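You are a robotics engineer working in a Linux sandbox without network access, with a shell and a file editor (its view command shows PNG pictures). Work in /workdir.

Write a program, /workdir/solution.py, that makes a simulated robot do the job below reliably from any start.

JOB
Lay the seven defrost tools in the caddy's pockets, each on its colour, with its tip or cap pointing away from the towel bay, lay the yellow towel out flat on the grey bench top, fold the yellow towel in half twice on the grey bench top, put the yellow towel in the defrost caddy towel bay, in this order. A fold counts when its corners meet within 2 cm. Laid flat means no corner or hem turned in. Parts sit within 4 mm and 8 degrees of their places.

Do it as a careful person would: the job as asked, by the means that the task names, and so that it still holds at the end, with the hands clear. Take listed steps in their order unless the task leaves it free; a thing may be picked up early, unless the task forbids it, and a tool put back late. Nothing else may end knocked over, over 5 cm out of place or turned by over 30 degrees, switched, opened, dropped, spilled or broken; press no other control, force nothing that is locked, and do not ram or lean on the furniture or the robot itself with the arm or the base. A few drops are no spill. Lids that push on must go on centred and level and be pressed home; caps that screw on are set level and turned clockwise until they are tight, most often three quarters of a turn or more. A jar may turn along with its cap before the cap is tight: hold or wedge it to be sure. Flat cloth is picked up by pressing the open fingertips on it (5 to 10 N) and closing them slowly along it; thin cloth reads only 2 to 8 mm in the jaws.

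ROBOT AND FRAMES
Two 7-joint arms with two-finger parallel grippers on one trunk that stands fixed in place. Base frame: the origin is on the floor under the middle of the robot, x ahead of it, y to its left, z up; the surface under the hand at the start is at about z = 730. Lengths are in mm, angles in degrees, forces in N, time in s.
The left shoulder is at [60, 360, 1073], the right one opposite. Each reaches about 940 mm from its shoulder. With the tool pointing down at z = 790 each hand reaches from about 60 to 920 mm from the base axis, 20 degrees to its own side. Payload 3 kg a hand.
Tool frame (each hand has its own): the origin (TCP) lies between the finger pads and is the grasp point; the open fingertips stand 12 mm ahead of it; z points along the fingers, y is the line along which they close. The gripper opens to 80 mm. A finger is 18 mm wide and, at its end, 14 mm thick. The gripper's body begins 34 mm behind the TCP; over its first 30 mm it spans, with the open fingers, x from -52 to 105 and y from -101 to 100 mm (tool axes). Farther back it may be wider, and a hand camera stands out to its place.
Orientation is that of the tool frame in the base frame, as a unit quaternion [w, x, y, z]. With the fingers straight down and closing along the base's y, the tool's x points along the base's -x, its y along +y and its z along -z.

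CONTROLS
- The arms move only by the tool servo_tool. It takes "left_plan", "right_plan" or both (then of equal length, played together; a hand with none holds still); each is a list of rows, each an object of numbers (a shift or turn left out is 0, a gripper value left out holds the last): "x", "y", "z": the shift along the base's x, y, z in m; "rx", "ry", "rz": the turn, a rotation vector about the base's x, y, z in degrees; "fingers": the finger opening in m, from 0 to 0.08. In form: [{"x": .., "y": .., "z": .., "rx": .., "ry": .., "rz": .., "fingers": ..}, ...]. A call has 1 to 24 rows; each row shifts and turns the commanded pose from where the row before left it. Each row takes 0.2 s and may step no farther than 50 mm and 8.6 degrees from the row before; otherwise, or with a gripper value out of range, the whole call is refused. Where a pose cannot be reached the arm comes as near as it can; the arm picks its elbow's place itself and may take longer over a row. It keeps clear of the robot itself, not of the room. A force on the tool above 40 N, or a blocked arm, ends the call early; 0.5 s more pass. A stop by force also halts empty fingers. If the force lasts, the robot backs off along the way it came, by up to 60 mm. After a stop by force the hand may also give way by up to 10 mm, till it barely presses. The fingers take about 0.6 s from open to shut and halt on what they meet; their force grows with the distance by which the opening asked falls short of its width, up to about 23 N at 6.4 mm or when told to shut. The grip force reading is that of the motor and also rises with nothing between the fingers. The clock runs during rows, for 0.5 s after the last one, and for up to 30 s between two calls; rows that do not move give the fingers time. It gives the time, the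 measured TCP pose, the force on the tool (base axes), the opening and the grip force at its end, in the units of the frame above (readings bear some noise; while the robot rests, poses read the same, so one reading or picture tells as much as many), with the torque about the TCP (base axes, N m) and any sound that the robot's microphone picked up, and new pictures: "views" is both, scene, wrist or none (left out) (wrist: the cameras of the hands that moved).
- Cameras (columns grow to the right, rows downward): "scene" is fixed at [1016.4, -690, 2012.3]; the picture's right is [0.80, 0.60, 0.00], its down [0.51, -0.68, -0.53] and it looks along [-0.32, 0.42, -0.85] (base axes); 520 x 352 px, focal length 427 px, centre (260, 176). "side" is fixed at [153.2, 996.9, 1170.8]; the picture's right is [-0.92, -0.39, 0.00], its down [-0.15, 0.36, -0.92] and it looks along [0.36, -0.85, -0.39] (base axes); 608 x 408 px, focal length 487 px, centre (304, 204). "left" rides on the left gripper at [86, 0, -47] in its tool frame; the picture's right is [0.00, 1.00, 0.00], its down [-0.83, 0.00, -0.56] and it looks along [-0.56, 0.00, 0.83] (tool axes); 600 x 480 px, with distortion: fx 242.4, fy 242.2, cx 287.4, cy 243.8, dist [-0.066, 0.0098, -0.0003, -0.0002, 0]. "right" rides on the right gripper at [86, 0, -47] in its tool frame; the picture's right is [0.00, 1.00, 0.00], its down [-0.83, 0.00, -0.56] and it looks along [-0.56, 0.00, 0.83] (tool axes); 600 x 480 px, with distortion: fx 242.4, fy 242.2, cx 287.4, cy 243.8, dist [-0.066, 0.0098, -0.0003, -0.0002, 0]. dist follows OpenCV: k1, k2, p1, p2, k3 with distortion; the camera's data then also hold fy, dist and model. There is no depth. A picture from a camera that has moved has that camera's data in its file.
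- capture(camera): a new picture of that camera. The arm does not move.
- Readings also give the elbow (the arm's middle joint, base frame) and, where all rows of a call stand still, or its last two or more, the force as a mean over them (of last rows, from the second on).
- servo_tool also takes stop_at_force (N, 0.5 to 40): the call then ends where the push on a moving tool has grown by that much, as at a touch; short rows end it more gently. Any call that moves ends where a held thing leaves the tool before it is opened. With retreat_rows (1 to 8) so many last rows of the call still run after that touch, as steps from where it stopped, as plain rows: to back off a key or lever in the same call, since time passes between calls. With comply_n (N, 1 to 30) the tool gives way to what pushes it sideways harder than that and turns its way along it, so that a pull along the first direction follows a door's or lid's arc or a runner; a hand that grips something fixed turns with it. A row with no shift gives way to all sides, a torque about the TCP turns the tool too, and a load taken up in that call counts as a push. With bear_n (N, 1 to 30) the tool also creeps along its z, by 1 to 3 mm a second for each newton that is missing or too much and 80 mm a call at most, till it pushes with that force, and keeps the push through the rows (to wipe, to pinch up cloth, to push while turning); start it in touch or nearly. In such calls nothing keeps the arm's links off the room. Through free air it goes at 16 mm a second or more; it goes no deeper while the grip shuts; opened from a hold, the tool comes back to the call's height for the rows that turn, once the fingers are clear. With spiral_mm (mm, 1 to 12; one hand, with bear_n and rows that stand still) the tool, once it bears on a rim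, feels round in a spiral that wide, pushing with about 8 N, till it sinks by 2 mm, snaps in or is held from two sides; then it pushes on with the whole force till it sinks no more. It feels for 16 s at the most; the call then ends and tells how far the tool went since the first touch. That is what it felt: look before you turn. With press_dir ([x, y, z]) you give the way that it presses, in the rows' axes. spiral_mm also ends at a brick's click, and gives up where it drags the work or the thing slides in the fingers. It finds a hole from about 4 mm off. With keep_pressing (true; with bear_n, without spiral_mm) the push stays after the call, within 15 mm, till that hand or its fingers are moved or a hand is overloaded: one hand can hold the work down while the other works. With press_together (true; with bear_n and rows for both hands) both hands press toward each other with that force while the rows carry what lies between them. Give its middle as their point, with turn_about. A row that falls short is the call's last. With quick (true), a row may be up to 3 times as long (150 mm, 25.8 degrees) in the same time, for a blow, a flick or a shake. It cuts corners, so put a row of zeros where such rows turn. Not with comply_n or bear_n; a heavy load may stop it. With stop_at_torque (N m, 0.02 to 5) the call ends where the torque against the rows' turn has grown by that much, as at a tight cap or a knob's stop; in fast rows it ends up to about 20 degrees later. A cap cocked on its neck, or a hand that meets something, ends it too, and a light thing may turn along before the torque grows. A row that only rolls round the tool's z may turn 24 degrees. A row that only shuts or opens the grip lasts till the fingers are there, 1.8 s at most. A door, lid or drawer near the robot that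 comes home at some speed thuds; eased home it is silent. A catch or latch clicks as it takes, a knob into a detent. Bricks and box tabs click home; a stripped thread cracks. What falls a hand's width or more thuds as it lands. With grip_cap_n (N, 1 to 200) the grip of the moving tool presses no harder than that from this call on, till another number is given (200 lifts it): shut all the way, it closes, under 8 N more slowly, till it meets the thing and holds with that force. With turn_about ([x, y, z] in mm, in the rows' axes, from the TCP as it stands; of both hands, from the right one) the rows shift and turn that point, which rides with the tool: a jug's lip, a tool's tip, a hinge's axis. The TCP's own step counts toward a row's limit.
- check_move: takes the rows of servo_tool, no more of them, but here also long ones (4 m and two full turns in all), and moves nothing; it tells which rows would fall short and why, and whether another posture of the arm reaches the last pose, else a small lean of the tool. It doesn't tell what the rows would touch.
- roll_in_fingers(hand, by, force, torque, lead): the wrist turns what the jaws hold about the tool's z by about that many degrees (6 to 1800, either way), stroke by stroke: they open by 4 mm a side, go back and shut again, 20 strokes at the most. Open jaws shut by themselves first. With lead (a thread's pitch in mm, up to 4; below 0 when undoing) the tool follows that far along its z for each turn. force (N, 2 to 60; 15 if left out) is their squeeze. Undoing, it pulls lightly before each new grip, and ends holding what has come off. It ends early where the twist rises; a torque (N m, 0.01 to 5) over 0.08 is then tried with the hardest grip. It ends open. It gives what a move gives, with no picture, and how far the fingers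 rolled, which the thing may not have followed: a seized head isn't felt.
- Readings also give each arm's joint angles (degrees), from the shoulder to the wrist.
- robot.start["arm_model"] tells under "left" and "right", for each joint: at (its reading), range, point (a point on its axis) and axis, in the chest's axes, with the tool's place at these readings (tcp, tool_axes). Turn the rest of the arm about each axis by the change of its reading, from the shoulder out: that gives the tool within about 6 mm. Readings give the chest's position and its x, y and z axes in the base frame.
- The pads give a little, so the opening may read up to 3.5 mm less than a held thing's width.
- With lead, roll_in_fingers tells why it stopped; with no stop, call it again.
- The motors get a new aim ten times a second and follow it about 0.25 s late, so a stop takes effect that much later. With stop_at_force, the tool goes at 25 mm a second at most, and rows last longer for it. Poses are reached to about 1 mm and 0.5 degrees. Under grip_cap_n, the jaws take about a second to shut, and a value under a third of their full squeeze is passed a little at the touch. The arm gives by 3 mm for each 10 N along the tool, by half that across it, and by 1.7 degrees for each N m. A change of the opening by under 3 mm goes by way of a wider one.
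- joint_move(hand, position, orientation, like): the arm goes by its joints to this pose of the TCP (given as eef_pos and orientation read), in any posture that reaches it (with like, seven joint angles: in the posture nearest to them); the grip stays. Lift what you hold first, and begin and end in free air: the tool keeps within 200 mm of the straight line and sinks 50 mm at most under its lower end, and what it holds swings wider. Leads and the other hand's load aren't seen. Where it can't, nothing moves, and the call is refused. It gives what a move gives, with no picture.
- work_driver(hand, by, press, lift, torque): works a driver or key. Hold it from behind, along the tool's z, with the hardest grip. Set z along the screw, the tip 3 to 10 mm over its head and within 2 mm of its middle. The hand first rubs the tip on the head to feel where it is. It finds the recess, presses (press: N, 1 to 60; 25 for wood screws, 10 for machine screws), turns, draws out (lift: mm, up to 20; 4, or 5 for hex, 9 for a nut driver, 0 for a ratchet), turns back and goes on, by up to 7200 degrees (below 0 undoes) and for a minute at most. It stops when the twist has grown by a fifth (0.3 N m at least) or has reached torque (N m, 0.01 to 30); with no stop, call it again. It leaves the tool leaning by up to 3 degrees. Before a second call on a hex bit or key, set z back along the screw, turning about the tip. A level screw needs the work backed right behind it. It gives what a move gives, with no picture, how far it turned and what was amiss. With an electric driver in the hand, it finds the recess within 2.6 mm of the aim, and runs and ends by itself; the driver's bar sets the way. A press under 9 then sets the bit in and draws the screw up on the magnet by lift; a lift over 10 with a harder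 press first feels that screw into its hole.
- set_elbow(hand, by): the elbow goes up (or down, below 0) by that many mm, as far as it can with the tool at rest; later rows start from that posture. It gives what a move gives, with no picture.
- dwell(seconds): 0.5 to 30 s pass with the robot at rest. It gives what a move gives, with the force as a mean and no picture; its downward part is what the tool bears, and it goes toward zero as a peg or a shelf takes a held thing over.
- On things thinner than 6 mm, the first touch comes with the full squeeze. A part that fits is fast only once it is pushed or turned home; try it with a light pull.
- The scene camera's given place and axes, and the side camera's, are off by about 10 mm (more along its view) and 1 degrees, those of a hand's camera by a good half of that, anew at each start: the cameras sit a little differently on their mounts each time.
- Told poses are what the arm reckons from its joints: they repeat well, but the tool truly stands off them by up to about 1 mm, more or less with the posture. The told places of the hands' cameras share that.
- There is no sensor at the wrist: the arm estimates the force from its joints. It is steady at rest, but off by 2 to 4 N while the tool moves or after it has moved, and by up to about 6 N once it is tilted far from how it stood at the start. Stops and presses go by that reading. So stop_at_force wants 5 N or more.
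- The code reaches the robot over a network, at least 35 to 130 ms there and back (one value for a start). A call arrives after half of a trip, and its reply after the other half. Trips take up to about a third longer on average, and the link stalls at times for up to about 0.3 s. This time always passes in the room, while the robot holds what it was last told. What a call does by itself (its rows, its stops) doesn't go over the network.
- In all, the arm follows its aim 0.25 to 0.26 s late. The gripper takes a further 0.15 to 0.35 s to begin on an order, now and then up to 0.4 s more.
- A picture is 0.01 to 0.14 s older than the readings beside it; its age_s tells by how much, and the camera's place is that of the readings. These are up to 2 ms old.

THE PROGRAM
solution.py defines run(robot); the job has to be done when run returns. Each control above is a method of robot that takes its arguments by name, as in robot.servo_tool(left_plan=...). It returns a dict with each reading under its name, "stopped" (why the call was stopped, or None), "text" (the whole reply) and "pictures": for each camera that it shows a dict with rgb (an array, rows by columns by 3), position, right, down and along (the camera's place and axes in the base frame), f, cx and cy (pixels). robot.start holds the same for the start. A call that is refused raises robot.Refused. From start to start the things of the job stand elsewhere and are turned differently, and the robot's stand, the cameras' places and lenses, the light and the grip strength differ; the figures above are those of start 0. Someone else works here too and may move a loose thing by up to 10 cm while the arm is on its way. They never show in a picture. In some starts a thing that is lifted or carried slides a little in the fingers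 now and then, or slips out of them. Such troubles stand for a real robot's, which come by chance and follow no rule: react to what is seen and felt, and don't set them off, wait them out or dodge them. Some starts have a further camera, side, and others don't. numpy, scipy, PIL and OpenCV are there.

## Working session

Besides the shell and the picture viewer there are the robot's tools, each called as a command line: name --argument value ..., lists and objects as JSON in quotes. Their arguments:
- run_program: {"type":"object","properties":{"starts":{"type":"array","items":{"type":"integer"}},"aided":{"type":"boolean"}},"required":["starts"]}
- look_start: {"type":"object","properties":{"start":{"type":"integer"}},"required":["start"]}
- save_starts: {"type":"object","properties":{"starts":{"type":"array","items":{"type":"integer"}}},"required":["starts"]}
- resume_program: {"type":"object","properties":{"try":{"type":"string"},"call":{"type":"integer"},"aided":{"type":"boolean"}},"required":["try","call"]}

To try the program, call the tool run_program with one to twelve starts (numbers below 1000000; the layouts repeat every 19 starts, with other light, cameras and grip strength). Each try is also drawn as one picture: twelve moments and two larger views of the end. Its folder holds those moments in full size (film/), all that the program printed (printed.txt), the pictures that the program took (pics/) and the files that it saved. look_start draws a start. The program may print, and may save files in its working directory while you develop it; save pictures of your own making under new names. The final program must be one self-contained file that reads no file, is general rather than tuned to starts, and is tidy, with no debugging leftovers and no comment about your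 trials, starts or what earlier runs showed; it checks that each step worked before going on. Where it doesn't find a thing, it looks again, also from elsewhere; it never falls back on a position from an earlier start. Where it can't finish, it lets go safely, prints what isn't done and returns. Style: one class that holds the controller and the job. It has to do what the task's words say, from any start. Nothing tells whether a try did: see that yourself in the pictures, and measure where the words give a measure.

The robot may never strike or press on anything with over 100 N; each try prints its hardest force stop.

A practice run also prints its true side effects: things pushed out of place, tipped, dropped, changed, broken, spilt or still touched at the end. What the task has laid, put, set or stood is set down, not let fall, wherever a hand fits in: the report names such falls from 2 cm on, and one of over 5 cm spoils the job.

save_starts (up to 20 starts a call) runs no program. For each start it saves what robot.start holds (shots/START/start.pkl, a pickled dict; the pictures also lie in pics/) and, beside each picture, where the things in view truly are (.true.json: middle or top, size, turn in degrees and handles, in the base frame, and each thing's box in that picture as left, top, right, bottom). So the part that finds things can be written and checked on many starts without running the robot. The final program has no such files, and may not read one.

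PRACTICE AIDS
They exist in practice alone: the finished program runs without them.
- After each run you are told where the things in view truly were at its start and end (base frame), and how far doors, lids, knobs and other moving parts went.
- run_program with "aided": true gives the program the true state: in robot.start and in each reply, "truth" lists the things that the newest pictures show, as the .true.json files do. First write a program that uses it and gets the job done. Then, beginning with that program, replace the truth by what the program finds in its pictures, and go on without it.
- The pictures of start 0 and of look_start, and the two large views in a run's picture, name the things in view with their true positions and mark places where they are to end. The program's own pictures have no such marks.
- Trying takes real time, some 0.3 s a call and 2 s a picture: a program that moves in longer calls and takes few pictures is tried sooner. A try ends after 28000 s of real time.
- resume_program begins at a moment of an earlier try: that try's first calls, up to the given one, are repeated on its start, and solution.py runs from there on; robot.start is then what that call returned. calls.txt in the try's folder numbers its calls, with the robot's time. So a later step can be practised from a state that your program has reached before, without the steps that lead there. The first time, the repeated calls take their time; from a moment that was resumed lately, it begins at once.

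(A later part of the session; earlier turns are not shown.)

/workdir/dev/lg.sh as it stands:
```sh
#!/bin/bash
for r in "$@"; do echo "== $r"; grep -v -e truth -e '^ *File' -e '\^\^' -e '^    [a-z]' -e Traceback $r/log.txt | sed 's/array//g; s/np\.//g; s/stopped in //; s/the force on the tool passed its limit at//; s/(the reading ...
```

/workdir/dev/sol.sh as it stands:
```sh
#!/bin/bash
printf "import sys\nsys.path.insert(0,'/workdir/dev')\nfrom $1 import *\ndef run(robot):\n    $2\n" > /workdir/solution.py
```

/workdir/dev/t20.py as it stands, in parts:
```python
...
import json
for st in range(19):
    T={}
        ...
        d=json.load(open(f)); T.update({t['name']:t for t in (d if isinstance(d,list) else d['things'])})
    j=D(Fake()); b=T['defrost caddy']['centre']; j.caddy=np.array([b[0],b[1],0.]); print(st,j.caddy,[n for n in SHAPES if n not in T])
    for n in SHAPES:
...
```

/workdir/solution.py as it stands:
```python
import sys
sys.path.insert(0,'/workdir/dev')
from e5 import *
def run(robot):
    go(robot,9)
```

```bash
cd /workdir; sed -i "s/b=T\['defrost caddy'\]\['centre'\]/b=T['defrost caddy']['centre'] if 'defrost caddy' in T else np.add(T['defrost caddy towel bay']['top'],(72,0,0)) if 'defrost caddy towel bay' in T else (535,170)/; s/for st in range(19)/for st in range(10,19)/" dev/t20.py; python3 dev/t20.py 2>&1 | tail -60; dev/sol.sh e5 "go(robot,13)"
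```

```text
10 [585. 220.   0.] []
    lowest body 781 stretch 276 667
11 [635. 170.   0.] []
    seal brush put_aside room 10.5 [447. 418. 752.] [-53.   0.   0.]
      down left [563.  170.  734.5] [45.  0.  0.] [-135.    0.    0.]
    lowest body 781 stretch 305 677
12 [485. 120.   0.] []
    lowest body 774 stretch 197 648
13 [585. 120.   0.] []
    seal brush put_in_pocket room 3.9 [448.6 314.1 755. ] [93.  0.  0.]
    lowest body 781 stretch 305 683
14 [535. 170.   0.] []
    frost scraper put_aside room 10.5 [597.9 560.  747. ] [-10.   0.   0.]
      down left [463.  170.  734.5] [0. 0. 0.] [-180.    0.    0.]
    seal brush hand_over room 4.9 [310.5 404.8 749.4] [79.9 -7.2  7.6]
      down right [465.  -35.  730.5] [180.   0.   0.] [ -0. -10.   0.]
    lowest body 756 stretch 186 669
15 [635. 170.   0.] []
    lowest body 781 stretch 300 677
16 [585. 170.   0.] []
    door wedge put_aside room 10.5 [514.9 512.8 750. ] [-46.   0.   0.]
      down left [513.  170.  734.5] [0. 0. 0.] [-180.    0.    0.]
    frost scraper put_aside room 10.5 [726.2 573.1 747. ] [-29.   0.   0.]
      down left [513.  170.  734.5] [0. 0. 0.] [-180.    0.    0.]
    lowest body 781 stretch 295 687
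17 [585. 120.   0.] []
    drain bung put_aside room 10.5 [564.7 462.7 746. ] [72.  0. -0.]
      down left [524.  120.  745.5] [-90.   0.  90.] [-90.   0.   0.]
    drain bung tip_over room 9.5 [514.5 120.  751.2] [  0. -12.   0.]
      down left [504.2 120.  739.3] [-90.   0.  34.] [-0. 44. -0.]
    lowest body 739 stretch 236 683
18 [535. 220.   0.] []
    frost scraper put_aside room 8.5 [654.7 402.2 755. ] [-17.   0.   0.]
      down left [463.  220.  734.5] [45.  0.  0.] [-135.    0.    0.]
    lowest body 781 stretch 203 648
```

run_program --starts '[38,44,45,51,52,55,40,49,50,54,56,43]' --aided true

```text
start 38: the program ran to its end; ended at 401 s after 216 calls; force stops 0; side effects: none; picture: runs/028_start38/film.png
truly, at the start (base frame, mm): frost scraper middle [599.0, 486.0, 748.0], turned -26.0 degrees; seal brush middle [326.0, 401.0, 739.0], turned 167.0 degrees; de-icer spray middle [448.0, 415.0, 749.0], turned 0.0 degrees; drain bung middle [347.0, 532.0, 741.0], turned 14.0 degrees; door wedge middle [517.0, 375.0, 750.0], turned 163.0 degrees; probe thermometer middle [678.0, 415.0, 748.0], turned 0.0 degrees; seal wax stick middle [502.0, 492.0, 748.0], turned 165.0 degrees; yellow towel middle [744.0, -425.0, 758.0], its own corners [[692.0, -335.0, 736.0], [745.0, -450.0, 733.0], [787.0, -548.0, 733.0], [691.0, -367.0, 760.0]], 19% lying open; grey bench top top [725.0, -275.0, 730.0], turned -90.0 degrees; defrost caddy towel bay top [463.0, 170.0, 734.0], turned -90.0 degrees; defrost caddy middle [535.0, 170.0, 742.0], turned -90.0 degrees; tool board middle [535.0, 415.0, 734.0], turned -90.0 degrees; leaflet middle [843.0, 114.0, 863.0], turned -90.0 degrees
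truly, at the end (base frame, mm): frost scraper middle [635.0, 277.0, 756.0], turned -90.0 degrees; seal brush middle [465.0, -36.0, 745.0], turned 89.0 degrees; de-icer spray middle [634.0, 187.0, 757.0], turned -90.0 degrees; drain bung middle [667.0, 141.0, 757.0], turned -91.0 degrees; door wedge middle [598.0, 143.0, 758.0], turned -90.0 degrees; probe thermometer middle [635.0, 101.0, 756.0], turned -90.0 degrees; seal wax stick middle [635.0, 55.0, 756.0], turned -90.0 degrees; yellow towel middle [744.0, -425.0, 758.0], its own corners [[692.0, -335.0, 736.0], [745.0, -450.0, 733.0], [787.0, -548.0, 733.0], [691.0, -367.0, 760.0]], 19% lying open; grey bench top top [725.0, -275.0, 730.0], turned -90.0 degrees; defrost caddy towel bay top [463.0, 170.0, 734.0], turned -90.0 degrees; defrost caddy middle [535.0, 170.0, 742.0], turned -90.0 degrees; leaflet middle [843.0, 114.0, 863.0], turned -90.0 degrees

start 44: the program ran to its end; ended at 430 s after 257 calls; force stops 0; side effects: none; picture: runs/028_start44/film.png
truly, at the start (base frame, mm): frost scraper middle [520.0, 448.0, 748.0], turned -2.0 degrees; seal brush middle [330.0, 485.0, 753.0], turned -178.0 degrees; de-icer spray middle [436.0, 515.0, 746.0], turned 144.0 degrees; drain bung middle [274.0, 360.0, 741.0], turned -22.0 degrees; door wedge middle [524.0, 320.0, 741.0], turned 142.0 degrees; probe thermometer middle [588.0, 493.0, 748.0], turned -155.0 degrees; seal wax stick middle [625.0, 380.0, 748.0], turned 49.0 degrees; yellow towel middle [569.0, -374.0, 757.0], its own corners [[483.0, -318.0, 737.0], [580.0, -388.0, 733.0], [644.0, -482.0, 733.0], [505.0, -344.0, 756.0]], 20% lying open; grey bench top top [675.0, -275.0, 730.0], turned -90.0 degrees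; defrost caddy towel bay top [413.0, 170.0, 734.0], turned -90.0 degrees; leaflet middle [809.0, 227.0, 863.0], turned -87.0 degrees; defrost caddy middle [485.0, 170.0, 742.0], turned -90.0 degrees; tool board middle [485.0, 415.0, 734.0], turned -90.0 degrees
truly, at the end (base frame, mm): frost scraper middle [586.0, 279.0, 756.0], turned -92.0 degrees; seal brush middle [584.0, 230.0, 761.0], turned -90.0 degrees; de-icer spray middle [584.0, 186.0, 757.0], turned -90.0 degrees; drain bung middle [618.0, 141.0, 757.0], turned -91.0 degrees; door wedge middle [524.0, 320.0, 741.0], turned 142.0 degrees; probe thermometer middle [585.0, 101.0, 756.0], turned -90.0 degrees; seal wax stick middle [585.0, 56.0, 756.0], turned -90.0 degrees; yellow towel middle [569.0, -374.0, 757.0], its own corners [[483.0, -318.0, 737.0], [580.0, -388.0, 733.0], [644.0, -482.0, 733.0], [505.0, -344.0, 756.0]], 20% lying open; grey bench top top [675.0, -275.0, 730.0], turned -90.0 degrees; defrost caddy towel bay top [413.0, 170.0, 734.0], turned -90.0 degrees; tool board middle [485.0, 415.0, 734.0], turned -90.0 degrees; defrost caddy middle [485.0, 170.0, 742.0], turned -90.0 degrees; leaflet middle [809.0, 227.0, 863.0], turned -87.0 degrees; picking board middle [750.0, 350.0, 467.0], turned -90.0 degrees; twelve well store rack middle [690.0, 550.0, 480.0], turned -90.0 degrees

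start 45: the program ran to its end; ended at 237 s after 166 calls; force stops 0; side effects: none; picture: runs/028_start45/film.png
truly, at the start (base frame, mm): frost scraper middle [521.0, 335.0, 748.0], turned -177.0 degrees; seal brush middle [393.0, 512.0, 745.0], turned -86.0 degrees; de-icer spray middle [594.0, 539.0, 741.0], turned -47.0 degrees; drain bung middle [289.0, 369.0, 745.0], turned 106.0 degrees; door wedge middle [336.0, 295.0, 750.0], turned -117.0 degrees; probe thermometer middle [628.0, 365.0, 748.0], turned 0.0 degrees; seal wax stick middle [404.0, 361.0, 748.0], turned -105.0 degrees; yellow towel middle [685.0, -401.0, 758.0], its own corners [[587.0, -367.0, 736.0], [700.0, -411.0, 733.0], [789.0, -486.0, 733.0], [613.0, -383.0, 753.0]], 21% lying open; grey bench top top [675.0, -325.0, 730.0], turned -90.0 degrees; defrost caddy towel bay top [413.0, 120.0, 734.0], turned -90.0 degrees; defrost caddy middle [485.0, 120.0, 742.0], turned -90.0 degrees; leaflet middle [833.0, 93.0, 863.0], turned -101.0 degrees; tool board middle [485.0, 365.0, 734.0], turned -90.0 degrees
truly, at the end (base frame, mm): frost scraper middle [585.0, 225.0, 756.0], turned -88.0 degrees; seal brush middle [585.0, 180.0, 761.0], turned -90.0 degrees; de-icer spray middle [584.0, 135.0, 757.0], turned -90.0 degrees; drain bung middle [618.0, 91.0, 757.0], turned -91.0 degrees; door wedge middle [549.0, 93.0, 758.0], turned -90.0 degrees; probe thermometer middle [586.0, 50.0, 756.0], turned -90.0 degrees; seal wax stick middle [585.0, 5.0, 756.0], turned -90.0 degrees; yellow towel middle [685.0, -401.0, 758.0], its own corners [[587.0, -367.0, 736.0], [700.0, -411.0, 733.0], [789.0, -486.0, 733.0], [613.0, -383.0, 753.0]], 21% lying open; grey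 bench top top [675.0, -325.0, 730.0], turned -90.0 degrees; defrost caddy towel bay top [413.0, 120.0, 734.0], turned -90.0 degrees; defrost caddy middle [485.0, 120.0, 742.0], turned -90.0 degrees; leaflet middle [833.0, 93.0, 863.0], turned -101.0 degrees; tool board middle [485.0, 365.0, 734.0], turned -90.0 degrees

start 51: the program ran to its end; ended at 278 s after 186 calls; force stops 0; side effects: none; picture: runs/028_start51/film.png
truly, at the start (base frame, mm): frost scraper middle [614.0, 372.0, 748.0], turned 3.0 degrees; seal brush middle [446.0, 364.0, 753.0], turned 3.0 degrees; de-icer spray middle [485.0, 379.0, 749.0], turned 3.0 degrees; drain bung middle [536.0, 503.0, 741.0], turned -150.0 degrees; door wedge middle [467.0, 521.0, 742.0], turned -139.0 degrees; probe thermometer middle [752.0, 446.0, 748.0], turned -95.0 degrees; seal wax stick middle [646.0, 523.0, 740.0], turned 171.0 degrees; yellow towel middle [733.0, -473.0, 756.0], its own corners [[653.0, -403.0, 736.0], [737.0, -491.0, 733.0], [797.0, -589.0, 733.0], [674.0, -435.0, 761.0]], 22% lying open; grey bench top top [775.0, -325.0, 730.0], turned -90.0 degrees; defrost caddy towel bay top [513.0, 120.0, 734.0], turned -90.0 degrees; tool board middle [585.0, 371.0, 734.0], turned -87.0 degrees; defrost caddy middle [585.0, 120.0, 742.0], turned -90.0 degrees; leaflet middle [922.0, 129.0, 863.0], turned -104.0 degrees
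truly, at the end (base frame, mm): frost scraper middle [686.0, 226.0, 756.0], turned -91.0 degrees; seal brush middle [685.0, 181.0, 761.0], turned -90.0 degrees; de-icer spray middle [684.0, 136.0, 757.0], turned -91.0 degrees; drain bung middle [718.0, 90.0, 757.0], turned -90.0 degrees; door wedge middle [649.0, 90.0, 758.0], turned -90.0 degrees; probe thermometer middle [686.0, 48.0, 756.0], turned -90.0 degrees; seal wax stick middle [684.0, 4.0, 756.0], turned 89.0 degrees; yellow towel middle [733.0, -473.0, 756.0], its own corners [[653.0, -403.0, 736.0], [737.0, -491.0, 733.0], [797.0, -589.0, 733.0], [674.0, -435.0, 761.0]], 22% lying open; grey bench top top [775.0, -325.0, 730.0], turned -90.0 degrees; defrost caddy towel bay top [513.0, 120.0, 734.0], turned -90.0 degrees; defrost caddy middle [585.0, 120.0, 742.0], turned -90.0 degrees; leaflet middle [922.0, 129.0, 863.0], turned -104.0 degrees; tool board middle [585.0, 371.0, 734.0], turned -87.0 degrees

start 52: the program ran to its end; ended at 384 s after 239 calls; force stops 0; side effects: none; picture: runs/028_start52/film.png
truly, at the start (base frame, mm): frost scraper middle [592.0, 561.0, 740.0], turned 80.0 degrees; seal brush middle [323.0, 454.0, 739.0], turned -9.0 degrees; de-icer spray middle [425.0, 446.0, 749.0], turned 6.0 degrees; drain bung middle [594.0, 480.0, 749.0], turned 92.0 degrees; door wedge middle [518.0, 450.0, 750.0], turned 103.0 degrees; probe thermometer middle [678.0, 415.0, 748.0], turned 0.0 degrees; seal wax stick middle [522.0, 344.0, 748.0], turned 111.0 degrees; yellow towel middle [626.0, -360.0, 759.0], its own corners [[562.0, -278.0, 736.0], [634.0, -383.0, 733.0], [691.0, -468.0, 733.0], [564.0, -316.0, 760.0]], 19% lying open; grey bench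 top top [725.0, -275.0, 730.0], turned -90.0 degrees; defrost caddy towel bay top [463.0, 170.0, 734.0], turned -90.0 degrees; tool board middle [535.0, 415.0, 734.0], turned -90.0 degrees; defrost caddy middle [535.0, 170.0, 742.0], turned -90.0 degrees; leaflet middle [864.0, 146.0, 863.0], turned -102.0 degrees
truly, at the end (base frame, mm): frost scraper middle [636.0, 277.0, 756.0], turned -91.0 degrees; seal brush middle [636.0, 230.0, 761.0], turned -90.0 degrees; de-icer spray middle [634.0, 185.0, 757.0], turned -90.0 degrees; drain bung middle [668.0, 142.0, 757.0], turned -90.0 degrees; door wedge middle [600.0, 143.0, 758.0], turned -90.0 degrees; probe thermometer middle [636.0, 100.0, 756.0], turned -90.0 degrees; seal wax stick middle [635.0, 56.0, 756.0], turned -92.0 degrees; yellow towel middle [626.0, -360.0, 759.0], its own corners [[562.0, -278.0, 736.0], [634.0, -383.0, 733.0], [691.0, -468.0, 733.0], [564.0, -316.0, 760.0]], 19% lying open; grey bench top top [725.0, -275.0, 730.0], turned -90.0 degrees; defrost caddy towel bay top [463.0, 170.0, 734.0], turned -90.0 degrees; defrost caddy middle [535.0, 170.0, 742.0], turned -90.0 degrees; leaflet middle [864.0, 146.0, 863.0], turned -102.0 degrees; tool board middle [535.0, 415.0, 734.0], turned -90.0 degrees

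start 55: the program ran to its end; ended at 628 s after 466 calls; force stops 0; side effects: none; picture: runs/028_start55/film.png
truly, at the start (base frame, mm): frost scraper middle [615.0, 365.0, 748.0], turned 0.0 degrees; seal brush middle [429.0, 402.0, 753.0], turned 6.0 degrees; de-icer spray middle [493.0, 392.0, 749.0], turned 174.0 degrees; drain bung middle [569.0, 476.0, 740.0], turned -18.0 degrees; door wedge middle [737.0, 524.0, 742.0], turned -180.0 degrees; probe thermometer middle [726.0, 449.0, 746.0], turned 110.0 degrees; seal wax stick middle [381.0, 373.0, 740.0], turned 177.0 degrees; yellow towel middle [798.0, -447.0, 757.0], its own corners [[706.0, -404.0, 735.0], [810.0, -463.0, 733.0], [891.0, -542.0, 733.0], [721.0, -422.0, 752.0]], 21% lying open; grey bench top top [775.0, -325.0, 730.0], turned -90.0 degrees; defrost caddy towel bay top [513.0, 120.0, 734.0], turned -90.0 degrees; defrost caddy middle [585.0, 120.0, 742.0], turned -90.0 degrees; tool board middle [585.0, 365.0, 734.0], turned -90.0 degrees
truly, at the end (base frame, mm): frost scraper middle [683.0, 229.0, 756.0], turned -90.0 degrees; seal brush middle [684.0, 181.0, 761.0], turned -89.0 degrees; de-icer spray middle [699.0, 112.0, 765.0], turned 61.0 degrees; drain bung middle [513.0, 119.0, 745.0], turned 102.0 degrees; door wedge middle [648.0, 94.0, 758.0], turned -90.0 degrees; probe thermometer middle [685.0, 51.0, 756.0], turned -90.0 degrees; seal wax stick middle [684.0, 6.0, 756.0], turned -89.0 degrees; yellow towel middle [798.0, -447.0, 757.0], its own corners [[706.0, -404.0, 735.0], [810.0, -463.0, 733.0], [891.0, -542.0, 733.0], [721.0, -422.0, 752.0]], 21% lying open; grey bench top top [775.0, -325.0, 730.0], turned -90.0 degrees;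 defrost caddy towel bay top [513.0, 121.0, 734.0], turned -90.0 degrees; defrost caddy middle [585.0, 121.0, 742.0], turned -90.0 degrees

start 40: the program ran to its end; ended at 287 s after 180 calls; force stops 0; side effects: none; picture: runs/028_start40/film.png
truly, at the start (base frame, mm): frost scraper middle [553.0, 417.0, 748.0], turned 2.0 degrees; seal brush middle [385.0, 411.0, 753.0], turned 2.0 degrees; de-icer spray middle [437.0, 413.0, 749.0], turned 2.0 degrees; drain bung middle [626.0, 390.0, 749.0], turned 138.0 degrees; door wedge middle [557.0, 557.0, 742.0], turned 136.0 degrees; probe thermometer middle [398.0, 555.0, 740.0], turned -85.0 degrees; seal wax stick middle [635.0, 484.0, 748.0], turned 68.0 degrees; yellow towel middle [681.0, -336.0, 758.0], its own corners [[629.0, -246.0, 734.0], [684.0, -361.0, 733.0], [724.0, -459.0, 733.0], [626.0, -274.0, 753.0]], 19% lying open; grey bench top top [725.0, -275.0, 730.0], turned -90.0 degrees; defrost caddy towel bay top [463.0, 170.0, 734.0], turned -90.0 degrees; defrost caddy middle [535.0, 170.0, 742.0], turned -90.0 degrees; tool board middle [523.0, 416.0, 734.0], turned -88.0 degrees; leaflet middle [856.0, 183.0, 863.0], turned -96.0 degrees
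truly, at the end (base frame, mm): frost scraper middle [636.0, 277.0, 756.0], turned -90.0 degrees; seal brush middle [634.0, 230.0, 761.0], turned -90.0 degrees; de-icer spray middle [635.0, 187.0, 757.0], turned -90.0 degrees; drain bung middle [668.0, 142.0, 757.0], turned -90.0 degrees; door wedge middle [598.0, 143.0, 758.0], turned -90.0 degrees; probe thermometer middle [636.0, 101.0, 756.0], turned -90.0 degrees; seal wax stick middle [634.0, 56.0, 756.0], turned -91.0 degrees; yellow towel middle [681.0, -336.0, 758.0], its own corners [[629.0, -246.0, 734.0], [684.0, -361.0, 733.0], [724.0, -459.0, 733.0], [626.0, -274.0, 753.0]], 19% lying open; grey bench top top [725.0, -275.0, 730.0], turned -90.0 degrees; defrost caddy towel bay top [463.0, 170.0, 734.0], turned -90.0 degrees; defrost caddy middle [535.0, 170.0, 742.0], turned -90.0 degrees; leaflet middle [856.0, 183.0, 863.0], turned -96.0 degrees; tool board middle [523.0, 416.0, 734.0], turned -88.0 degrees

start 49: the program ran to its end; ended at 249 s after 175 calls; force stops 1, the hardest at 40 N; side effects: none; picture: runs/028_start49/film.png
truly, at the start (base frame, mm): frost scraper middle [665.0, 415.0, 748.0], turned 0.0 degrees; seal brush middle [447.0, 418.0, 750.0], turned 37.0 degrees; de-icer spray middle [580.0, 412.0, 749.0], turned -31.0 degrees; drain bung middle [702.0, 589.0, 741.0], turned 153.0 degrees; door wedge middle [728.0, 397.0, 750.0], turned -6.0 degrees; probe thermometer middle [782.0, 509.0, 746.0], turned -19.0 degrees; seal wax stick middle [527.0, 509.0, 743.0], turned -96.0 degrees; yellow towel middle [753.0, -400.0, 757.0], its own corners [[673.0, -333.0, 736.0], [757.0, -418.0, 733.0], [820.0, -514.0, 733.0], [695.0, -365.0, 763.0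]], 21% lying open; grey bench top top [825.0, -275.0, 730.0], turned -90.0 degrees; defrost caddy towel bay top [563.0, 170.0, 734.0], turned -90.0 degrees; defrost caddy middle [635.0, 170.0, 742.0], turned -90.0 degrees; tool board middle [635.0, 415.0, 734.0], turned -90.0 degrees
truly, at the end (base frame, mm): frost scraper middle [735.0, 277.0, 756.0], turned -89.0 degrees; seal brush middle [736.0, 230.0, 761.0], turned -90.0 degrees; de-icer spray middle [736.0, 185.0, 757.0], turned -90.0 degrees; drain bung middle [768.0, 142.0, 757.0], turned -90.0 degrees; door wedge middle [699.0, 141.0, 758.0], turned -92.0 degrees; probe thermometer middle [735.0, 100.0, 756.0], turned -90.0 degrees; seal wax stick middle [734.0, 55.0, 756.0], turned -89.0 degrees; yellow towel middle [753.0, -400.0, 757.0], its own corners [[673.0, -333.0, 736.0], [757.0, -418.0, 733.0], [820.0, -514.0, 733.0], [695.0, -365.0, 763.0]], 21% lying open; grey bench top top [825.0, -275.0, 730.0], turned -90.0 degrees; defrost caddy towel bay top [563.0, 170.0, 734.0], turned -90.0 degrees; defrost caddy middle [635.0, 170.0, 742.0], turned -90.0 degrees; leaflet middle [984.0, 182.0, 863.0], turned -99.0 degrees; tool board middle [635.0, 415.0, 734.0], turned -90.0 degrees

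start 50: the program ran to its end; ended at 243 s after 163 calls; force stops 0; side effects: none; picture: runs/028_start50/film.png
truly, at the start (base frame, mm): frost scraper middle [515.0, 365.0, 748.0], turned 0.0 degrees; seal brush middle [305.0, 377.0, 752.0], turned -54.0 degrees; de-icer spray middle [398.0, 365.0, 749.0], turned 0.0 degrees; drain bung middle [624.0, 488.0, 741.0], turned -102.0 degrees; door wedge middle [463.0, 488.0, 742.0], turned -19.0 degrees; probe thermometer middle [628.0, 365.0, 748.0], turned 0.0 degrees; seal wax stick middle [564.0, 315.0, 748.0], turned -4.0 degrees; yellow towel middle [619.0, -425.0, 756.0], its own corners [[542.0, -353.0, 736.0], [623.0, -442.0, 733.0], [680.0, -541.0, 733.0], [560.0, -383.0, 758.0]], 21% lying open; grey bench top top [675.0, -325.0, 730.0], turned -90.0 degrees; defrost caddy towel bay top [413.0, 120.0, 734.0], turned -90.0 degrees; defrost caddy middle [485.0, 120.0, 742.0], turned -90.0 degrees; leaflet middle [826.0, 127.0, 863.0], turned -82.0 degrees; tool board middle [485.0, 365.0, 734.0], turned -90.0 degrees
truly, at the end (base frame, mm): frost scraper middle [584.0, 225.0, 756.0], turned -91.0 degrees; seal brush middle [586.0, 180.0, 761.0], turned -91.0 degrees; de-icer spray middle [584.0, 134.0, 757.0], turned -90.0 degrees; drain bung middle [616.0, 90.0, 757.0], turned -90.0 degrees; door wedge middle [550.0, 92.0, 758.0], turned -90.0 degrees; probe thermometer middle [584.0, 48.0, 756.0], turned -92.0 degrees; seal wax stick middle [584.0, 4.0, 756.0], turned -90.0 degrees; yellow towel middle [619.0, -425.0, 756.0], its own corners [[542.0, -353.0, 736.0], [623.0, -442.0, 733.0], [680.0, -541.0, 733.0], [560.0, -383.0, 758.0]], 21% lying open; grey bench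 top top [675.0, -325.0, 730.0], turned -90.0 degrees; defrost caddy towel bay top [413.0, 119.0, 734.0], turned -90.0 degrees; defrost caddy middle [485.0, 119.0, 742.0], turned -90.0 degrees; leaflet middle [826.0, 127.0, 863.0], turned -82.0 degrees; tool board middle [485.0, 365.0, 734.0], turned -90.0 degrees

start 54: the program ran to its end; ended at 323 s after 202 calls; force stops 0; side effects: none; picture: runs/028_start54/film.png
truly, at the start (base frame, mm): frost scraper middle [721.0, 576.0, 740.0], turned 61.0 degrees; seal brush middle [593.0, 383.0, 753.0], turned -1.0 degrees; de-icer spray middle [446.0, 385.0, 749.0], turned -31.0 degrees; drain bung middle [670.0, 385.0, 749.0], turned 129.0 degrees; door wedge middle [507.0, 520.0, 745.0], turned 44.0 degrees; probe thermometer middle [678.0, 463.0, 748.0], turned 96.0 degrees; seal wax stick middle [553.0, 415.0, 748.0], turned 0.0 degrees; yellow towel middle [706.0, -321.0, 756.0], its own corners [[613.0, -275.0, 735.0], [716.0, -337.0, 733.0], [795.0, -418.0, 733.0], [633.0, -299.0, 755.0]], 21% lying open; grey bench top top [775.0, -275.0, 730.0], turned -90.0 degrees; defrost caddy towel bay top [513.0, 170.0, 734.0], turned -90.0 degrees; tool board middle [585.0, 415.0, 734.0], turned -90.0 degrees; defrost caddy middle [585.0, 170.0, 742.0], turned -90.0 degrees
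truly, at the end (base frame, mm): frost scraper middle [685.0, 275.0, 756.0], turned -89.0 degrees; seal brush middle [684.0, 231.0, 761.0], turned -90.0 degrees; de-icer spray middle [684.0, 186.0, 757.0], turned -90.0 degrees; drain bung middle [719.0, 141.0, 757.0], turned -90.0 degrees; door wedge middle [648.0, 142.0, 758.0], turned -90.0 degrees; probe thermometer middle [685.0, 100.0, 756.0], turned -90.0 degrees; seal wax stick middle [684.0, 55.0, 756.0], turned -90.0 degrees; yellow towel middle [706.0, -321.0, 756.0], its own corners [[613.0, -275.0, 735.0], [716.0, -337.0, 733.0], [795.0, -418.0, 733.0], [633.0, -299.0, 755.0]], 21% lying open; grey bench top top [775.0, -275.0, 730.0], turned -90.0 degrees; defrost caddy towel bay top [513.0, 170.0, 734.0], turned -90.0 degrees; defrost caddy middle [585.0, 170.0, 742.0], turned -90.0 degrees; leaflet middle [908.0, 236.0, 863.0], turned -95.0 degrees; tool board middle [585.0, 415.0, 734.0], turned -90.0 degrees

start 56: the program ran to its end; ended at 277 s after 180 calls; force stops 0; side effects: none; picture: runs/028_start56/film.png
truly, at the start (base frame, mm): frost scraper middle [649.0, 404.0, 748.0], turned 73.0 degrees; seal brush middle [331.0, 458.0, 745.0], turned -2.0 degrees; de-icer spray middle [413.0, 455.0, 749.0], turned -141.0 degrees; drain bung middle [659.0, 499.0, 749.0], turned 27.0 degrees; door wedge middle [583.0, 582.0, 742.0], turned -105.0 degrees; probe thermometer middle [412.0, 618.0, 740.0], turned -76.0 degrees; seal wax stick middle [503.0, 465.0, 748.0], turned 0.0 degrees; yellow towel middle [718.0, -285.0, 758.0], its own corners [[677.0, -190.0, 736.0], [720.0, -312.0, 733.0], [732.0, -424.0, 733.0], [674.0, -233.0, 758.0]], 20% lying open;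 grey bench top top [725.0, -225.0, 730.0], turned -90.0 degrees; defrost caddy towel bay top [463.0, 220.0, 734.0], turned -90.0 degrees; defrost caddy middle [535.0, 220.0, 742.0], turned -90.0 degrees; tool board middle [535.0, 465.0, 734.0], turned -90.0 degrees
truly, at the end (base frame, mm): frost scraper middle [635.0, 328.0, 756.0], turned -90.0 degrees; seal brush middle [635.0, 281.0, 761.0], turned -90.0 degrees; de-icer spray middle [634.0, 236.0, 757.0], turned -90.0 degrees; drain bung middle [668.0, 191.0, 757.0], turned -93.0 degrees; door wedge middle [598.0, 191.0, 758.0], turned -88.0 degrees; probe thermometer middle [635.0, 151.0, 756.0], turned -90.0 degrees; seal wax stick middle [635.0, 107.0, 756.0], turned -90.0 degrees; yellow towel middle [718.0, -285.0, 758.0], its own corners [[677.0, -190.0, 736.0], [720.0, -312.0, 733.0], [732.0, -424.0, 733.0], [674.0, -233.0, 758.0]], 20% lying open; grey bench top top [725.0, -225.0, 730.0], turned -90.0 degrees; defrost caddy towel bay top [463.0, 220.0, 734.0], turned -90.0 degrees; defrost caddy middle [535.0, 220.0, 742.0], turned -90.0 degrees; leaflet middle [895.0, 169.0, 863.0], turned -103.0 degrees; tool board middle [535.0, 465.0, 734.0], turned -90.0 degrees

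start 43: the program ran to its end; ended at 275 s after 200 calls; force stops 0; side effects: none; picture: runs/028_start43/film.png
truly, at the start (base frame, mm): frost scraper middle [600.0, 390.0, 748.0], turned -163.0 degrees; seal brush middle [340.0, 407.0, 750.0], turned -41.0 degrees; de-icer spray middle [425.0, 493.0, 748.0], turned 3.0 degrees; drain bung middle [658.0, 543.0, 741.0], turned 93.0 degrees; door wedge middle [497.0, 380.0, 750.0], turned -17.0 degrees; probe thermometer middle [676.0, 413.0, 748.0], turned 1.0 degrees; seal wax stick middle [542.0, 564.0, 740.0], turned -69.0 degrees; yellow towel middle [633.0, -341.0, 757.0], its own corners [[545.0, -287.0, 736.0], [641.0, -359.0, 733.0], [712.0, -449.0, 733.0], [561.0, -300.0, 748.0]], 21% lying open; grey bench top top [725.0, -275.0, 730.0], turned -90.0 degrees; defrost caddy towel bay top [463.0, 170.0, 734.0], turned -90.0 degrees; defrost caddy middle [535.0, 170.0, 742.0], turned -90.0 degrees; leaflet middle [862.0, 194.0, 863.0], turned -96.0 degrees; tool board middle [533.0, 411.0, 734.0], turned -89.0 degrees
truly, at the end (base frame, mm): frost scraper middle [634.0, 278.0, 756.0], turned -90.0 degrees; seal brush middle [635.0, 230.0, 761.0], turned -90.0 degrees; de-icer spray middle [635.0, 185.0, 757.0], turned -90.0 degrees; drain bung middle [668.0, 142.0, 757.0], turned -91.0 degrees; door wedge middle [598.0, 143.0, 758.0], turned -90.0 degrees; probe thermometer middle [636.0, 100.0, 756.0], turned -89.0 degrees; seal wax stick middle [634.0, 54.0, 756.0], turned -90.0 degrees; yellow towel middle [633.0, -341.0, 757.0], its own corners [[545.0, -287.0, 736.0], [641.0, -359.0, 733.0], [712.0, -449.0, 733.0], [561.0, -300.0, 748.0]], 21% lying open; grey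 bench top top [725.0, -275.0, 730.0], turned -90.0 degrees; defrost caddy towel bay top [463.0, 170.0, 734.0], turned -90.0 degrees; defrost caddy middle [535.0, 170.0, 742.0], turned -90.0 degrees; leaflet middle [862.0, 194.0, 863.0], turned -96.0 degrees; tool board middle [533.0, 411.0, 734.0], turned -89.0 degrees
```

```bash
cd /workdir; for s in 38 44 51 55; do W=150 dev/lg.sh runs/028_start$s | grep -v -e 'survey .* err' -e 'POCKET .* True err' -e 'inspect .* err' -e 'held err' -e 'grip put_in_pocket err' -e CAL | grep -v 'held .* err' ; done
```

```text
== runs/028_start38
[15 c33 t0 r117] GO door wedge
With the door wedge: it is not where it was seen.
[18 c39 t0 r140] GO door wedge
[21 c49 t77 r177] grip put_in_pocket BAD [ 0.3 -0.6 -14.6] dyaw -0.7 pitch 1 roll 0 (T0) room 10.5 open 44 got 21.4 F 45 [-10.9 0. 16.6] [ 0. -0. -0.]
[22 c56 t88 r203] GO drain bung
[25 c66 t103 r235] grip put_in_pocket BAD [ 0.4 -1.1 -13.7] dyaw 0.1 pitch -2 roll -1 (T0) room 10.5 open 44 got 21.1 F 45 [-14.3 -0. 16.7] [-0. 0.1 0
[26 c73 t113 r258] GO de-icer spray
[29 c83 t128 r287] grip put_in_pocket BAD [ -0.4 -0.3 -14.4] dyaw 0.1 pitch -1 roll -0 (T0) room 10.5 open 56 got 33.4 F 44 [-9.6 -0. 17.7] [-0. 0.1 0
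[30 c90 t137 r312] GO probe thermometer
[33 c100 t151 r339] grip put_in_pocket BAD [ 0.5 -0.7 -14.3] dyaw 0.1 pitch -0 roll 0 (T0) room 10.5 open 50 got 26.9 F 45 [-18.3 0. 17.7] [ 0. -0.2 -
[34 c102 t0 r349] held KEPT [0. 0. 0.] [0. 0. 0.] BAD [-1.2 -0.4 6.9] dyaw 0.1 pitch -0 roll -0 (T2) 26.9
 STOP 105 row 4 (left hand): the force on the tool changed by as much as was asked
[34 c107 t160 r364] GO seal wax stick
[37 c117 t176 r396] grip put_in_pocket BAD [ -0.3 -1.4 -15.2] dyaw -0.2 pitch -12 roll 3 (T12) room 10.5 open 46 got 23.0 F 45 [-3.6 0. 17.3] [-0. 0.1
 STOP 122 row 4 (left hand): the force on the tool changed by as much as was asked
[38 c124 t187 r421] GO frost scraper
[41 c134 t201 r449] grip put_in_pocket BAD [ -0.5 -1.4 -13.9] dyaw -0.1 pitch -0 roll 0 (T0) room 10.5 open 44 got 21.1 F 45 [-5.9 0. 17. ] [-0. 0.2 0
[42 c141 t210 r469] GO seal brush
 STOP 149 row 7 (left hand): the force on the tool changed by as much as was asked
[45 c152 t227 r502] grip hand_over BAD [ -0.6 -0.7 -14.7] dyaw -30.7 pitch 1 roll -90 (T90) room 10.5 open 40 got 16.8 F 45 [-49.3 -8.8 19.7] [ -0. 10
 straighten left [142.3, 18.2, -87.0, 149.1, 74.6, -13.7, -111.2] [-54.6, -38.4, 40.0, 151.6, 26.9, 62.6, -34.6]
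[45 c168 t268 r592] GO seal brush
 straighten left [-109.8, -53.9, 136.7, 85.8, 33.5, 75.5, -18.6] [-37.9, -32.6, 24.6, 152.5, 15.2, 58.7, -25.1]
With the seal brush: it is not where it was seen.
[48 c176 t0 r634] GO seal brush
 straighten left [-16.0, 59.4, 63.0, 115.5, -67.1, 56.5, -96.6] [-54.8, -38.7, 40.2, 151.7, 27.0, 62.5, -34.7]
 straighten left [-93.5, -56.2, 133.0, 85.1, 37.3, 77.6, -20.3] [-47.5, -35.4, 33.5, 152.2, 21.7, 60.4, -30.3]
With the seal brush: it is not where it was seen.
[51 c186 t0 r683] GO seal brush
 straighten left [-18.0, 62.3, 65.4, 115.5, -69.6, 58.9, -95.9] [-37.8, -32.5, 24.4, 152.5, 15.4, 58.6, -25.0]
With the seal brush: it is not where it was seen.
[54 c195 t0 r724] GO seal brush
 straighten left [-15.6, 58.7, 62.2, 115.5, -65.8, 55.7, -97.5] [-54.9, -38.7, 40.2, 151.7, 27.3, 62.6, -34.7]
 straighten left [-109.9, -54.0, 136.7, 85.6, 33.5, 75.8, -18.8] [-37.7, -32.6, 24.4, 152.6, 15.0, 58.6, -24.4]
With the seal brush: it is not where it was seen.
[57 c206 t0 r785] GO seal brush
 straighten left [-15.4, 58.8, 62.3, 115.4, -66.4, 56.0, -97.0] [-54.5, -38.6, 39.9, 151.8, 26.9, 62.3, -34.4]
 straighten left [-93.6, -56.5, 133.0, 84.6, 37.1, 77.9, -20.2] [-47.0, -35.4, 33.0, 152.2, 21.7, 60.2, -30.5]
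With the seal brush: it is not where it was seen.
[60 c216 t0 r839] DONE ['seal brush']
== runs/028_start44
 straighten left [-14.8, 8.7, 47.8, 132.4, 5.1, 58.8, 30.4] [-29.0, -30.8, 15.7, 152.7, 10.2, 57.6, -21.1]
[19 c42 t0 r162] GO drain bung
[22 c52 t79 r192] grip put_in_pocket BAD [ -0.4 0.9 -12.9] dyaw 1.2 pitch -2 roll -2 (T9) room 4.2 open 44 got 21.3 F 25 [-9.7 0. 22.9] [ 0. -7.3 -0. 
 STOP 53 row 10 (left hand): the held thing left the tool
 FAIL left want [608.2 202.2 820.7] at [467.7 263.7 822.9] [-107.1, -24.1, 124.0, 142.1, 34.1, 42.8, 16.6] [176.0, 216.9, 1343.0]
 []
With the drain bung: row 10 (left hand): the held thing left the tool
[22 c53 t81 r197] GO drain bung
 straighten left [-107.1, -24.1, 124.0, 142.1, 34.1, 42.8, 16.6] [-54.3, -38.3, 39.7, 151.6, 26.5, 62.6, -34.2]
 straighten left [-67.6, -12.4, 90.8, 160.2, 20.5, 41.7, -15.1] [-52.2, -37.4, 38.2, 151.8, 24.9, 61.6, -32.5]
 straighten left [-73.0, -1.2, 54.9, 161.0, 1.8, 39.6, -1.4] [-53.6, -37.6, 39.0, 151.8, 26.1, 61.8, -34.1]
 straighten left [-64.8, 14.7, 58.5, 148.7, -18.8, 45.6, 14.2] [-54.8, -38.4, 40.0, 151.5, 26.9, 62.8, -34.7]
[27 c72 t116 r261] grip tip_over BAD [ 0.3 1.8 -14.8] dyaw 88.6 pitch 7 roll 95 (T90) room 3.1 open 76 got 59.0 F 25 [-5.4 0. 14.1] [-90. 0. 78.]
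[27 c77 t125 r281] GO drain bung
 straighten left [-114.4, -45.8, 135.3, 119.0, 42.7, 81.2, -10.3] [-54.4, -38.2, 39.8, 151.7, 26.9, 62.4, -34.7]
 straighten left [-107.5, -32.6, 126.9, 128.1, 30.9, 57.2, -21.9] [-54.5, -38.7, 40.0, 151.9, 27.0, 62.3, -34.3]
[30 c91 t156 r337] grip put_in_pocket BAD [ 0.2 1.5 -14.1] dyaw -0.4 pitch -2 roll 0 (T1) room 10.5 open 44 got 21.3 F 25 [-13.6 0. 16.8] [0. 0.3 0. ]
[31 c98 t165 r363] GO de-icer spray
 straighten left [-103.9, -54.1, 124.3, 114.0, 62.8, 49.1, -16.4] [-37.8, -32.6, 24.5, 152.7, 15.3, 58.3, -25.2]
[34 c110 t186 r401] grip put_in_pocket BAD [ -0.6 -0.2 -14.1] dyaw -0.5 pitch -7 roll -1 (T6) room 10.5 open 56 got 33.5 F 25 [-10.6 -0. 17. ] [-0. 0.
[35 c117 t197 r427] GO probe thermometer
[38 c127 t212 r456] grip put_in_pocket BAD [ -1. -0.1 -13.8] dyaw 0.6 pitch -8 roll -5 (T9) room 6.8 open 44 got 27.6 F 25 [-8.8 0. 17.3] [ 0. 0.1 -0.
[39 c134 t221 r480] GO seal wax stick
[41 c138 t0 r489] inspect seal wax stick BAD [-1.4 0.4 1.6] dyaw 0.6 pitch -0 roll 15 (T0) 0.73
[42 c144 t235 r506] grip put_aside BAD [ -0.6 1.5 -11.8] dyaw 0.2 pitch -1 roll 16 (T4) room 10.5 open 46 got 24.4 F 24 [ 3.9 0. 18.6] [180. 0. -0.]
[42 c149 t245 r526] GO seal wax stick
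 straighten left [-22.6, 24.6, 39.6, 150.0, -57.7, 18.7, -109.4] [-38.0, -32.8, 24.8, 152.7, 15.2, 58.5, -24.8]
[45 c162 t270 r576] grip put_in_pocket BAD [ -1.4 0.2 -15.3] dyaw -0.0 pitch 1 roll 0 (T0) room 10.5 open 46 got 23.4 F 25 [-4.8 0. 16.8] [-0. -0.1 0.
[46 c169 t278 r596] GO seal brush
[49 c179 t295 r627] grip put_in_pocket BAD [ -0.2 1.3 -14.8] dyaw 0.6 pitch -1 roll -3 (T1) room 10.5 open 40 got 17.4 F 25 [-0.3 0. 17. ] [-0. -0.1 0
[50 c186 t304 r650] GO frost scraper
[53 c196 t318 r681] grip put_in_pocket BAD [ -0.3 0.9 -14.1] dyaw 0.4 pitch -0 roll -1 (T0) room 10.5 open 44 got 21.3 F 25 [-5.7 0. 17.8] [ 0. -0. 0.
[54 c203 t328 r704] GO door wedge
 STOP 212 row 2 (left hand): the force on the tool changed by as much as was asked
With the door wedge: the fingers met something beside it.
[57 c214 t343 r734] GO door wedge
 straighten left [-45.0, 30.8, 44.0, 138.3, -69.7, 28.6, -118.9] [-38.5, -32.8, 25.2, 152.6, 15.8, 58.5, -25.3]
 STOP 226 row 2 (left hand): the force on the tool changed by as much as was asked
With the door wedge: the fingers met something beside it.
[60 c228 t373 r792] GO door wedge
 straighten left [-48.1, 33.4, 47.5, 137.5, -76.2, 31.7, -113.9] [-54.7, -38.7, 40.2, 151.7, 27.0, 62.5, -34.6]
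 straighten left [-34.8, 42.3, 50.3, 112.3, -34.4, 65.3, 23.4] [-54.2, -38.7, 39.5, 151.9, 27.1, 62.4, -34.7]
 STOP 241 row 5 (left hand): the force on the tool changed by as much as was asked
With the door wedge: the fingers met something beside it.
[63 c243 t404 r851] GO door wedge
 straighten left [-66.9, 51.8, 64.5, 135.1, -77.3, 47.2, -121.3] [-37.7, -32.6, 24.4, 152.6, 15.2, 58.7, -24.7]
 STOP 255 row 2 (left hand): the force on the tool changed by as much as was asked
With the door wedge: the fingers met something beside it.
[66 c257 t430 r909] DONE ['door wedge']
== runs/028_start51
[15 c33 t0 r115] GO door wedge
[18 c43 t66 r149] grip put_in_pocket BAD [ -0.3 -0.6 -15.7] dyaw 0.0 pitch -1 roll 0 (T0) room 10.5 open 44 got 21.8 F 22 [-9.8 0. 16.8] [0. 0. 0.]
[19 c50 t77 r176] GO drain bung
[22 c60 t93 r207] grip put_in_pocket BAD [ -1.1 1.2 -14.9] dyaw -0.1 pitch -4 roll 3 (T0) room 10.5 open 44 got 21.6 F 22 [-13.9 -0. 17.9] [-0. -0.2 0
[23 c67 t102 r232] GO probe thermometer
[26 c77 t116 r260] grip put_in_pocket BAD [ 0.3 1.8 -14. ] dyaw 0.2 pitch -1 roll 0 (T0) room 10.5 open 50 got 27.5 F 22 [-17.5 -0. 17.8] [-0. 0.2 0. 
[27 c84 t126 r281] GO seal wax stick
[30 c94 t142 r310] grip put_in_pocket BAD [ -1.1 0.5 -15.8] dyaw 0.1 pitch -0 roll -2 (T0) room 10.5 open 46 got 23.6 F 22 [-3.6 0. 17.6] [ 0. -0.2 0.
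 STOP 95 row 8 (left hand): the held thing left the tool
 FAIL left want [682. 65.7 814.4] at [659.6 360.6 825.1] [-21.7, 32.7, 21.7, 114.7, -19.4, 37.4, -50.7] [290.1, 419.0, 1298.0]
 []
With the seal wax stick: row 8 (left hand): the held thing left the tool
[30 c95 t144 r313] GO seal wax stick
[34 c103 t0 r333] inspect seal wax stick BAD [ 0.6 0.4 -0.2] dyaw -179.9 pitch -7 roll 3 (T173) 0.80
[35 c109 t166 r349] grip put_in_pocket BAD [ -1.3 1.4 -16.7] dyaw -179.0 pitch -7 roll 3 (T173) room 10.5 open 46 got 23.5 F 22 [-3.9 0. 17.1] [0. 0. 
[36 c111 t0 r359] held [-1.4 -0.2 0.7] [ 0.1 -1.3 0. ] BAD [1.9 0.5 2.1] dyaw 179.9 pitch -1 roll -0 (T176) 23.3
[36 c116 t177 r369] GO seal brush
[39 c126 t192 r397] grip put_in_pocket BAD [ -0.3 0.2 -16.5] dyaw -0.1 pitch 1 roll -1 (T0) room 3.4 open 40 got 17.3 F 22 [-50.3 0. 17.1] [ 0. 0.2 -0
[40 c133 t202 r419] GO de-icer spray
[43 c143 t216 r445] grip put_in_pocket BAD [ 0.1 0.3 -14.9] dyaw -0.4 pitch -0 roll -0 (T0) room 10.5 open 56 got 33.7 F 22 [-9.7 -0. 17.3] [-0. -0.2 
[44 c150 t228 r473] GO frost scraper
[47 c160 t242 r502] grip put_in_pocket BAD [ -0.5 0.9 -15.6] dyaw -0.0 pitch -1 roll -1 (T1) room 10.5 open 44 got 21.4 F 22 [-6. 0. 16.8] [ 0. -0.1 0
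 STOP 161 row 7 (left hand): the held thing left the tool
 FAIL left want [679.5 287.2 813.5] at [633.3 344.8 824.8] [-2.7, 26.7, 4.1, 122.4, -5.7, 30.5, 73.1] [276.0, 364.1, 1317.8]
 []
With the frost scraper: row 7 (left hand): the held thing left the tool
[47 c161 t244 r505] GO frost scraper
[50 c171 t260 r533] grip put_in_pocket BAD [ 0.7 0.6 -15.5] dyaw 1.6 pitch -1 roll -1 (T1) room 10.5 open 44 got 21.4 F 22 [-5.9 0. 16.8] [ 0. -0. 0.]
[55 c186 t0 r576] POCKET seal wax stick True BAD [0.2 1. 1.2] dyaw -179.2 pitch 1 roll 1 (T180) true [-0.5 -1.2 0. ] 179.0
[55 c186 t0 r576] DONE []
== runs/028_start55
[15 c33 t0 r116] survey seal wax stick BAD [-1.9 0.8 -1. ] dyaw 0.4 pitch 0 roll -94 (T0)
[15 c33 t0 r117] GO door wedge
[18 c43 t68 r150] grip put_in_pocket BAD [ -0.8 0.4 -16.1] dyaw 0.1 pitch 0 roll 0 (T0) room 10.5 open 44 got 21.4 F 26 [-9.7 0. 17. ] [0. 0. 0.]
[19 c50 t78 r173] GO de-icer spray
[22 c60 t94 r204] grip put_in_pocket BAD [ -0.6 -0. -14.6] dyaw -0.5 pitch -1 roll -0 (T0) room 10.5 open 56 got 33.5 F 25 [-9.6 -0. 17.2] [-0. -0. -0
 STOP 64 row 3 (left hand): the held thing left the tool
 FAIL left want [674.3 137.2 779.2] at [674.3 137.9 791.7] [10.2, 41.4, 10.3, 102.5, -12.4, 36.8, 27.9] [323.0, 298.0, 1256.0]
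 []
With the de-icer spray: row 3 (left hand): the held thing left the tool
[23 c64 t100 r219] GO de-icer spray
[41 c100 t0 r313] survey de-icer spray NONE
[57 c132 t0 r392] survey de-icer spray NONE
[73 c164 t0 r474] survey de-icer spray NONE
[89 c196 t0 r555] survey de-icer spray NONE
With the de-icer spray: the de-icer spray was not found.
[89 c196 t0 r555] GO probe thermometer
[92 c207 t280 r593] grip put_in_pocket BAD [ -0.6 -0.1 -13.9] dyaw -1.4 pitch -6 roll 13 (T14) room 10.5 open 50 got 27.3 F 26 [-17.6 -0. 17.7] [-0. 0
[93 c215 t292 r625] GO seal brush
[96 c225 t307 r650] grip put_in_pocket BAD [ -0.5 0.2 -14.3] dyaw 0.1 pitch 0 roll 2 (T0) room 5.0 open 29 got 17.2 F 26 [ 0. -0. 17.6] [-0. -0.2 -0. 
[97 c232 t317 r671] GO frost scraper
[100 c242 t331 r700] grip put_in_pocket BAD [ 0.5 0.7 -13.8] dyaw 0.1 pitch -1 roll 0 (T0) room 10.5 open 44 got 21.1 F 26 [-6. -0. 17.] [-0. -0.1 -0.
[101 c249 t341 r721] GO drain bung
[103 c253 t0 r731] inspect drain bung BAD [-1.8 -2.1 6.8] dyaw 90.6 pitch 8 roll -2 (T90) 0.63
With the drain bung: it is not where it was seen.
[104 c255 t0 r737] GO drain bung
[107 c265 t365 r766] grip tip_over BAD [ -0.6 1.4 -16. ] dyaw 89.2 pitch 7 roll 90 (T90) room 9.5 open 80 got 59.3 F 26 [-6.8 0. 14. ] [-90. -0. 78.3]
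[107 c270 t375 r789] GO drain bung
[110 c280 t389 r818] grip put_in_pocket BAD [ -0.3 1.8 -13.9] dyaw -0.7 pitch -2 roll -1 (T1) room 10.5 open 44 got 21.4 F 26 [-14.2 0. 16.8] [-0. -0.
 FAIL left want [701.6 92.1 779. ] at [703.9 87.6 793.3] [2.3, 50.9, 24.6, 89.3, -27.7, 44.8, 38.5] [351.0, 314.0, 1214.0]
 []
 FAIL left want [499. 120.6 796.3] at [496.1 125.6 782. ] [-2.1, 28.1, 26.0, 134.7, -30.8, 23.6, 50.3] [274.9, 332.0, 1316.9]
 []
With the drain bung: the left hand did not get to its place.
[111 c287 t400 r848] GO drain bung
[114 c297 t414 r875] grip put_in_pocket BAD [ -1.4 0.5 -13.2] dyaw -0.3 pitch -2 roll 0 (T0) room 10.5 open 44 got 21.8 F 1 [-14.4 -0. 16.8] [-0. -0.2
[115 c299 t0 r882] held KEPT [0. 0. 0.] [0. 0. 0.] BAD [-0.6 -0.4 6.3] dyaw 0.0 pitch 0 roll 0 (T6) 21.4
 FAIL left want [701.4 92.1 779. ] at [704.3 86.3 794.4] [1.8, 51.4, 25.5, 88.6, -28.2, 45.9, 38.6] [352.0, 315.0, 1211.9]
 []
 FAIL left want [498.9 120.6 796.4] at [495.8 126.6 780.7] [-4.2, 28.8, 27.7, 134.7, -32.6, 23.7, 51.3] [278.0, 338.0, 1314.9]
 []
With the drain bung: the left hand did not get to its place.
[115 c304 t423 r897] GO drain bung
[118 c314 t437 r927] grip put_aside BAD [ -1.1 0.4 -15.6] dyaw 96.1 pitch 8 roll 90 (T91) room 10.5 open 44 got 21.4 F 26 [-14.1 11. 6.2] [-0. 0. 90.]
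[118 c319 t446 r948] GO seal wax stick
 straighten left [-40.8, 15.2, 48.5, 145.1, -16.4, 46.5, 12.5] [-44.2, -34.4, 30.4, 152.4, 19.7, 59.4, -28.8]
 STOP 328 row 7 (left hand): the force on the tool changed by as much as was asked
[121 c331 t467 r988] grip put_in_pocket BAD [ -0.8 0.6 -16.4] dyaw -0.6 pitch -0 roll 2 (T0) room 10.5 open 46 got 23.4 F 26 [-4.2 -0. 20.2] [-0. -0.2
[122 c338 t477 r1013] GO de-icer spray
[138 c370 t0 r1093] survey de-icer spray NONE
[154 c402 t0 r1175] survey de-icer spray NONE
[170 c434 t0 r1256] survey de-icer spray NONE
[186 c466 t0 r1343] survey de-icer spray NONE
With the de-icer spray: the de-icer spray was not found.
[186 c466 t0 r1343] DONE ['drain bung', 'de-icer spray']
```

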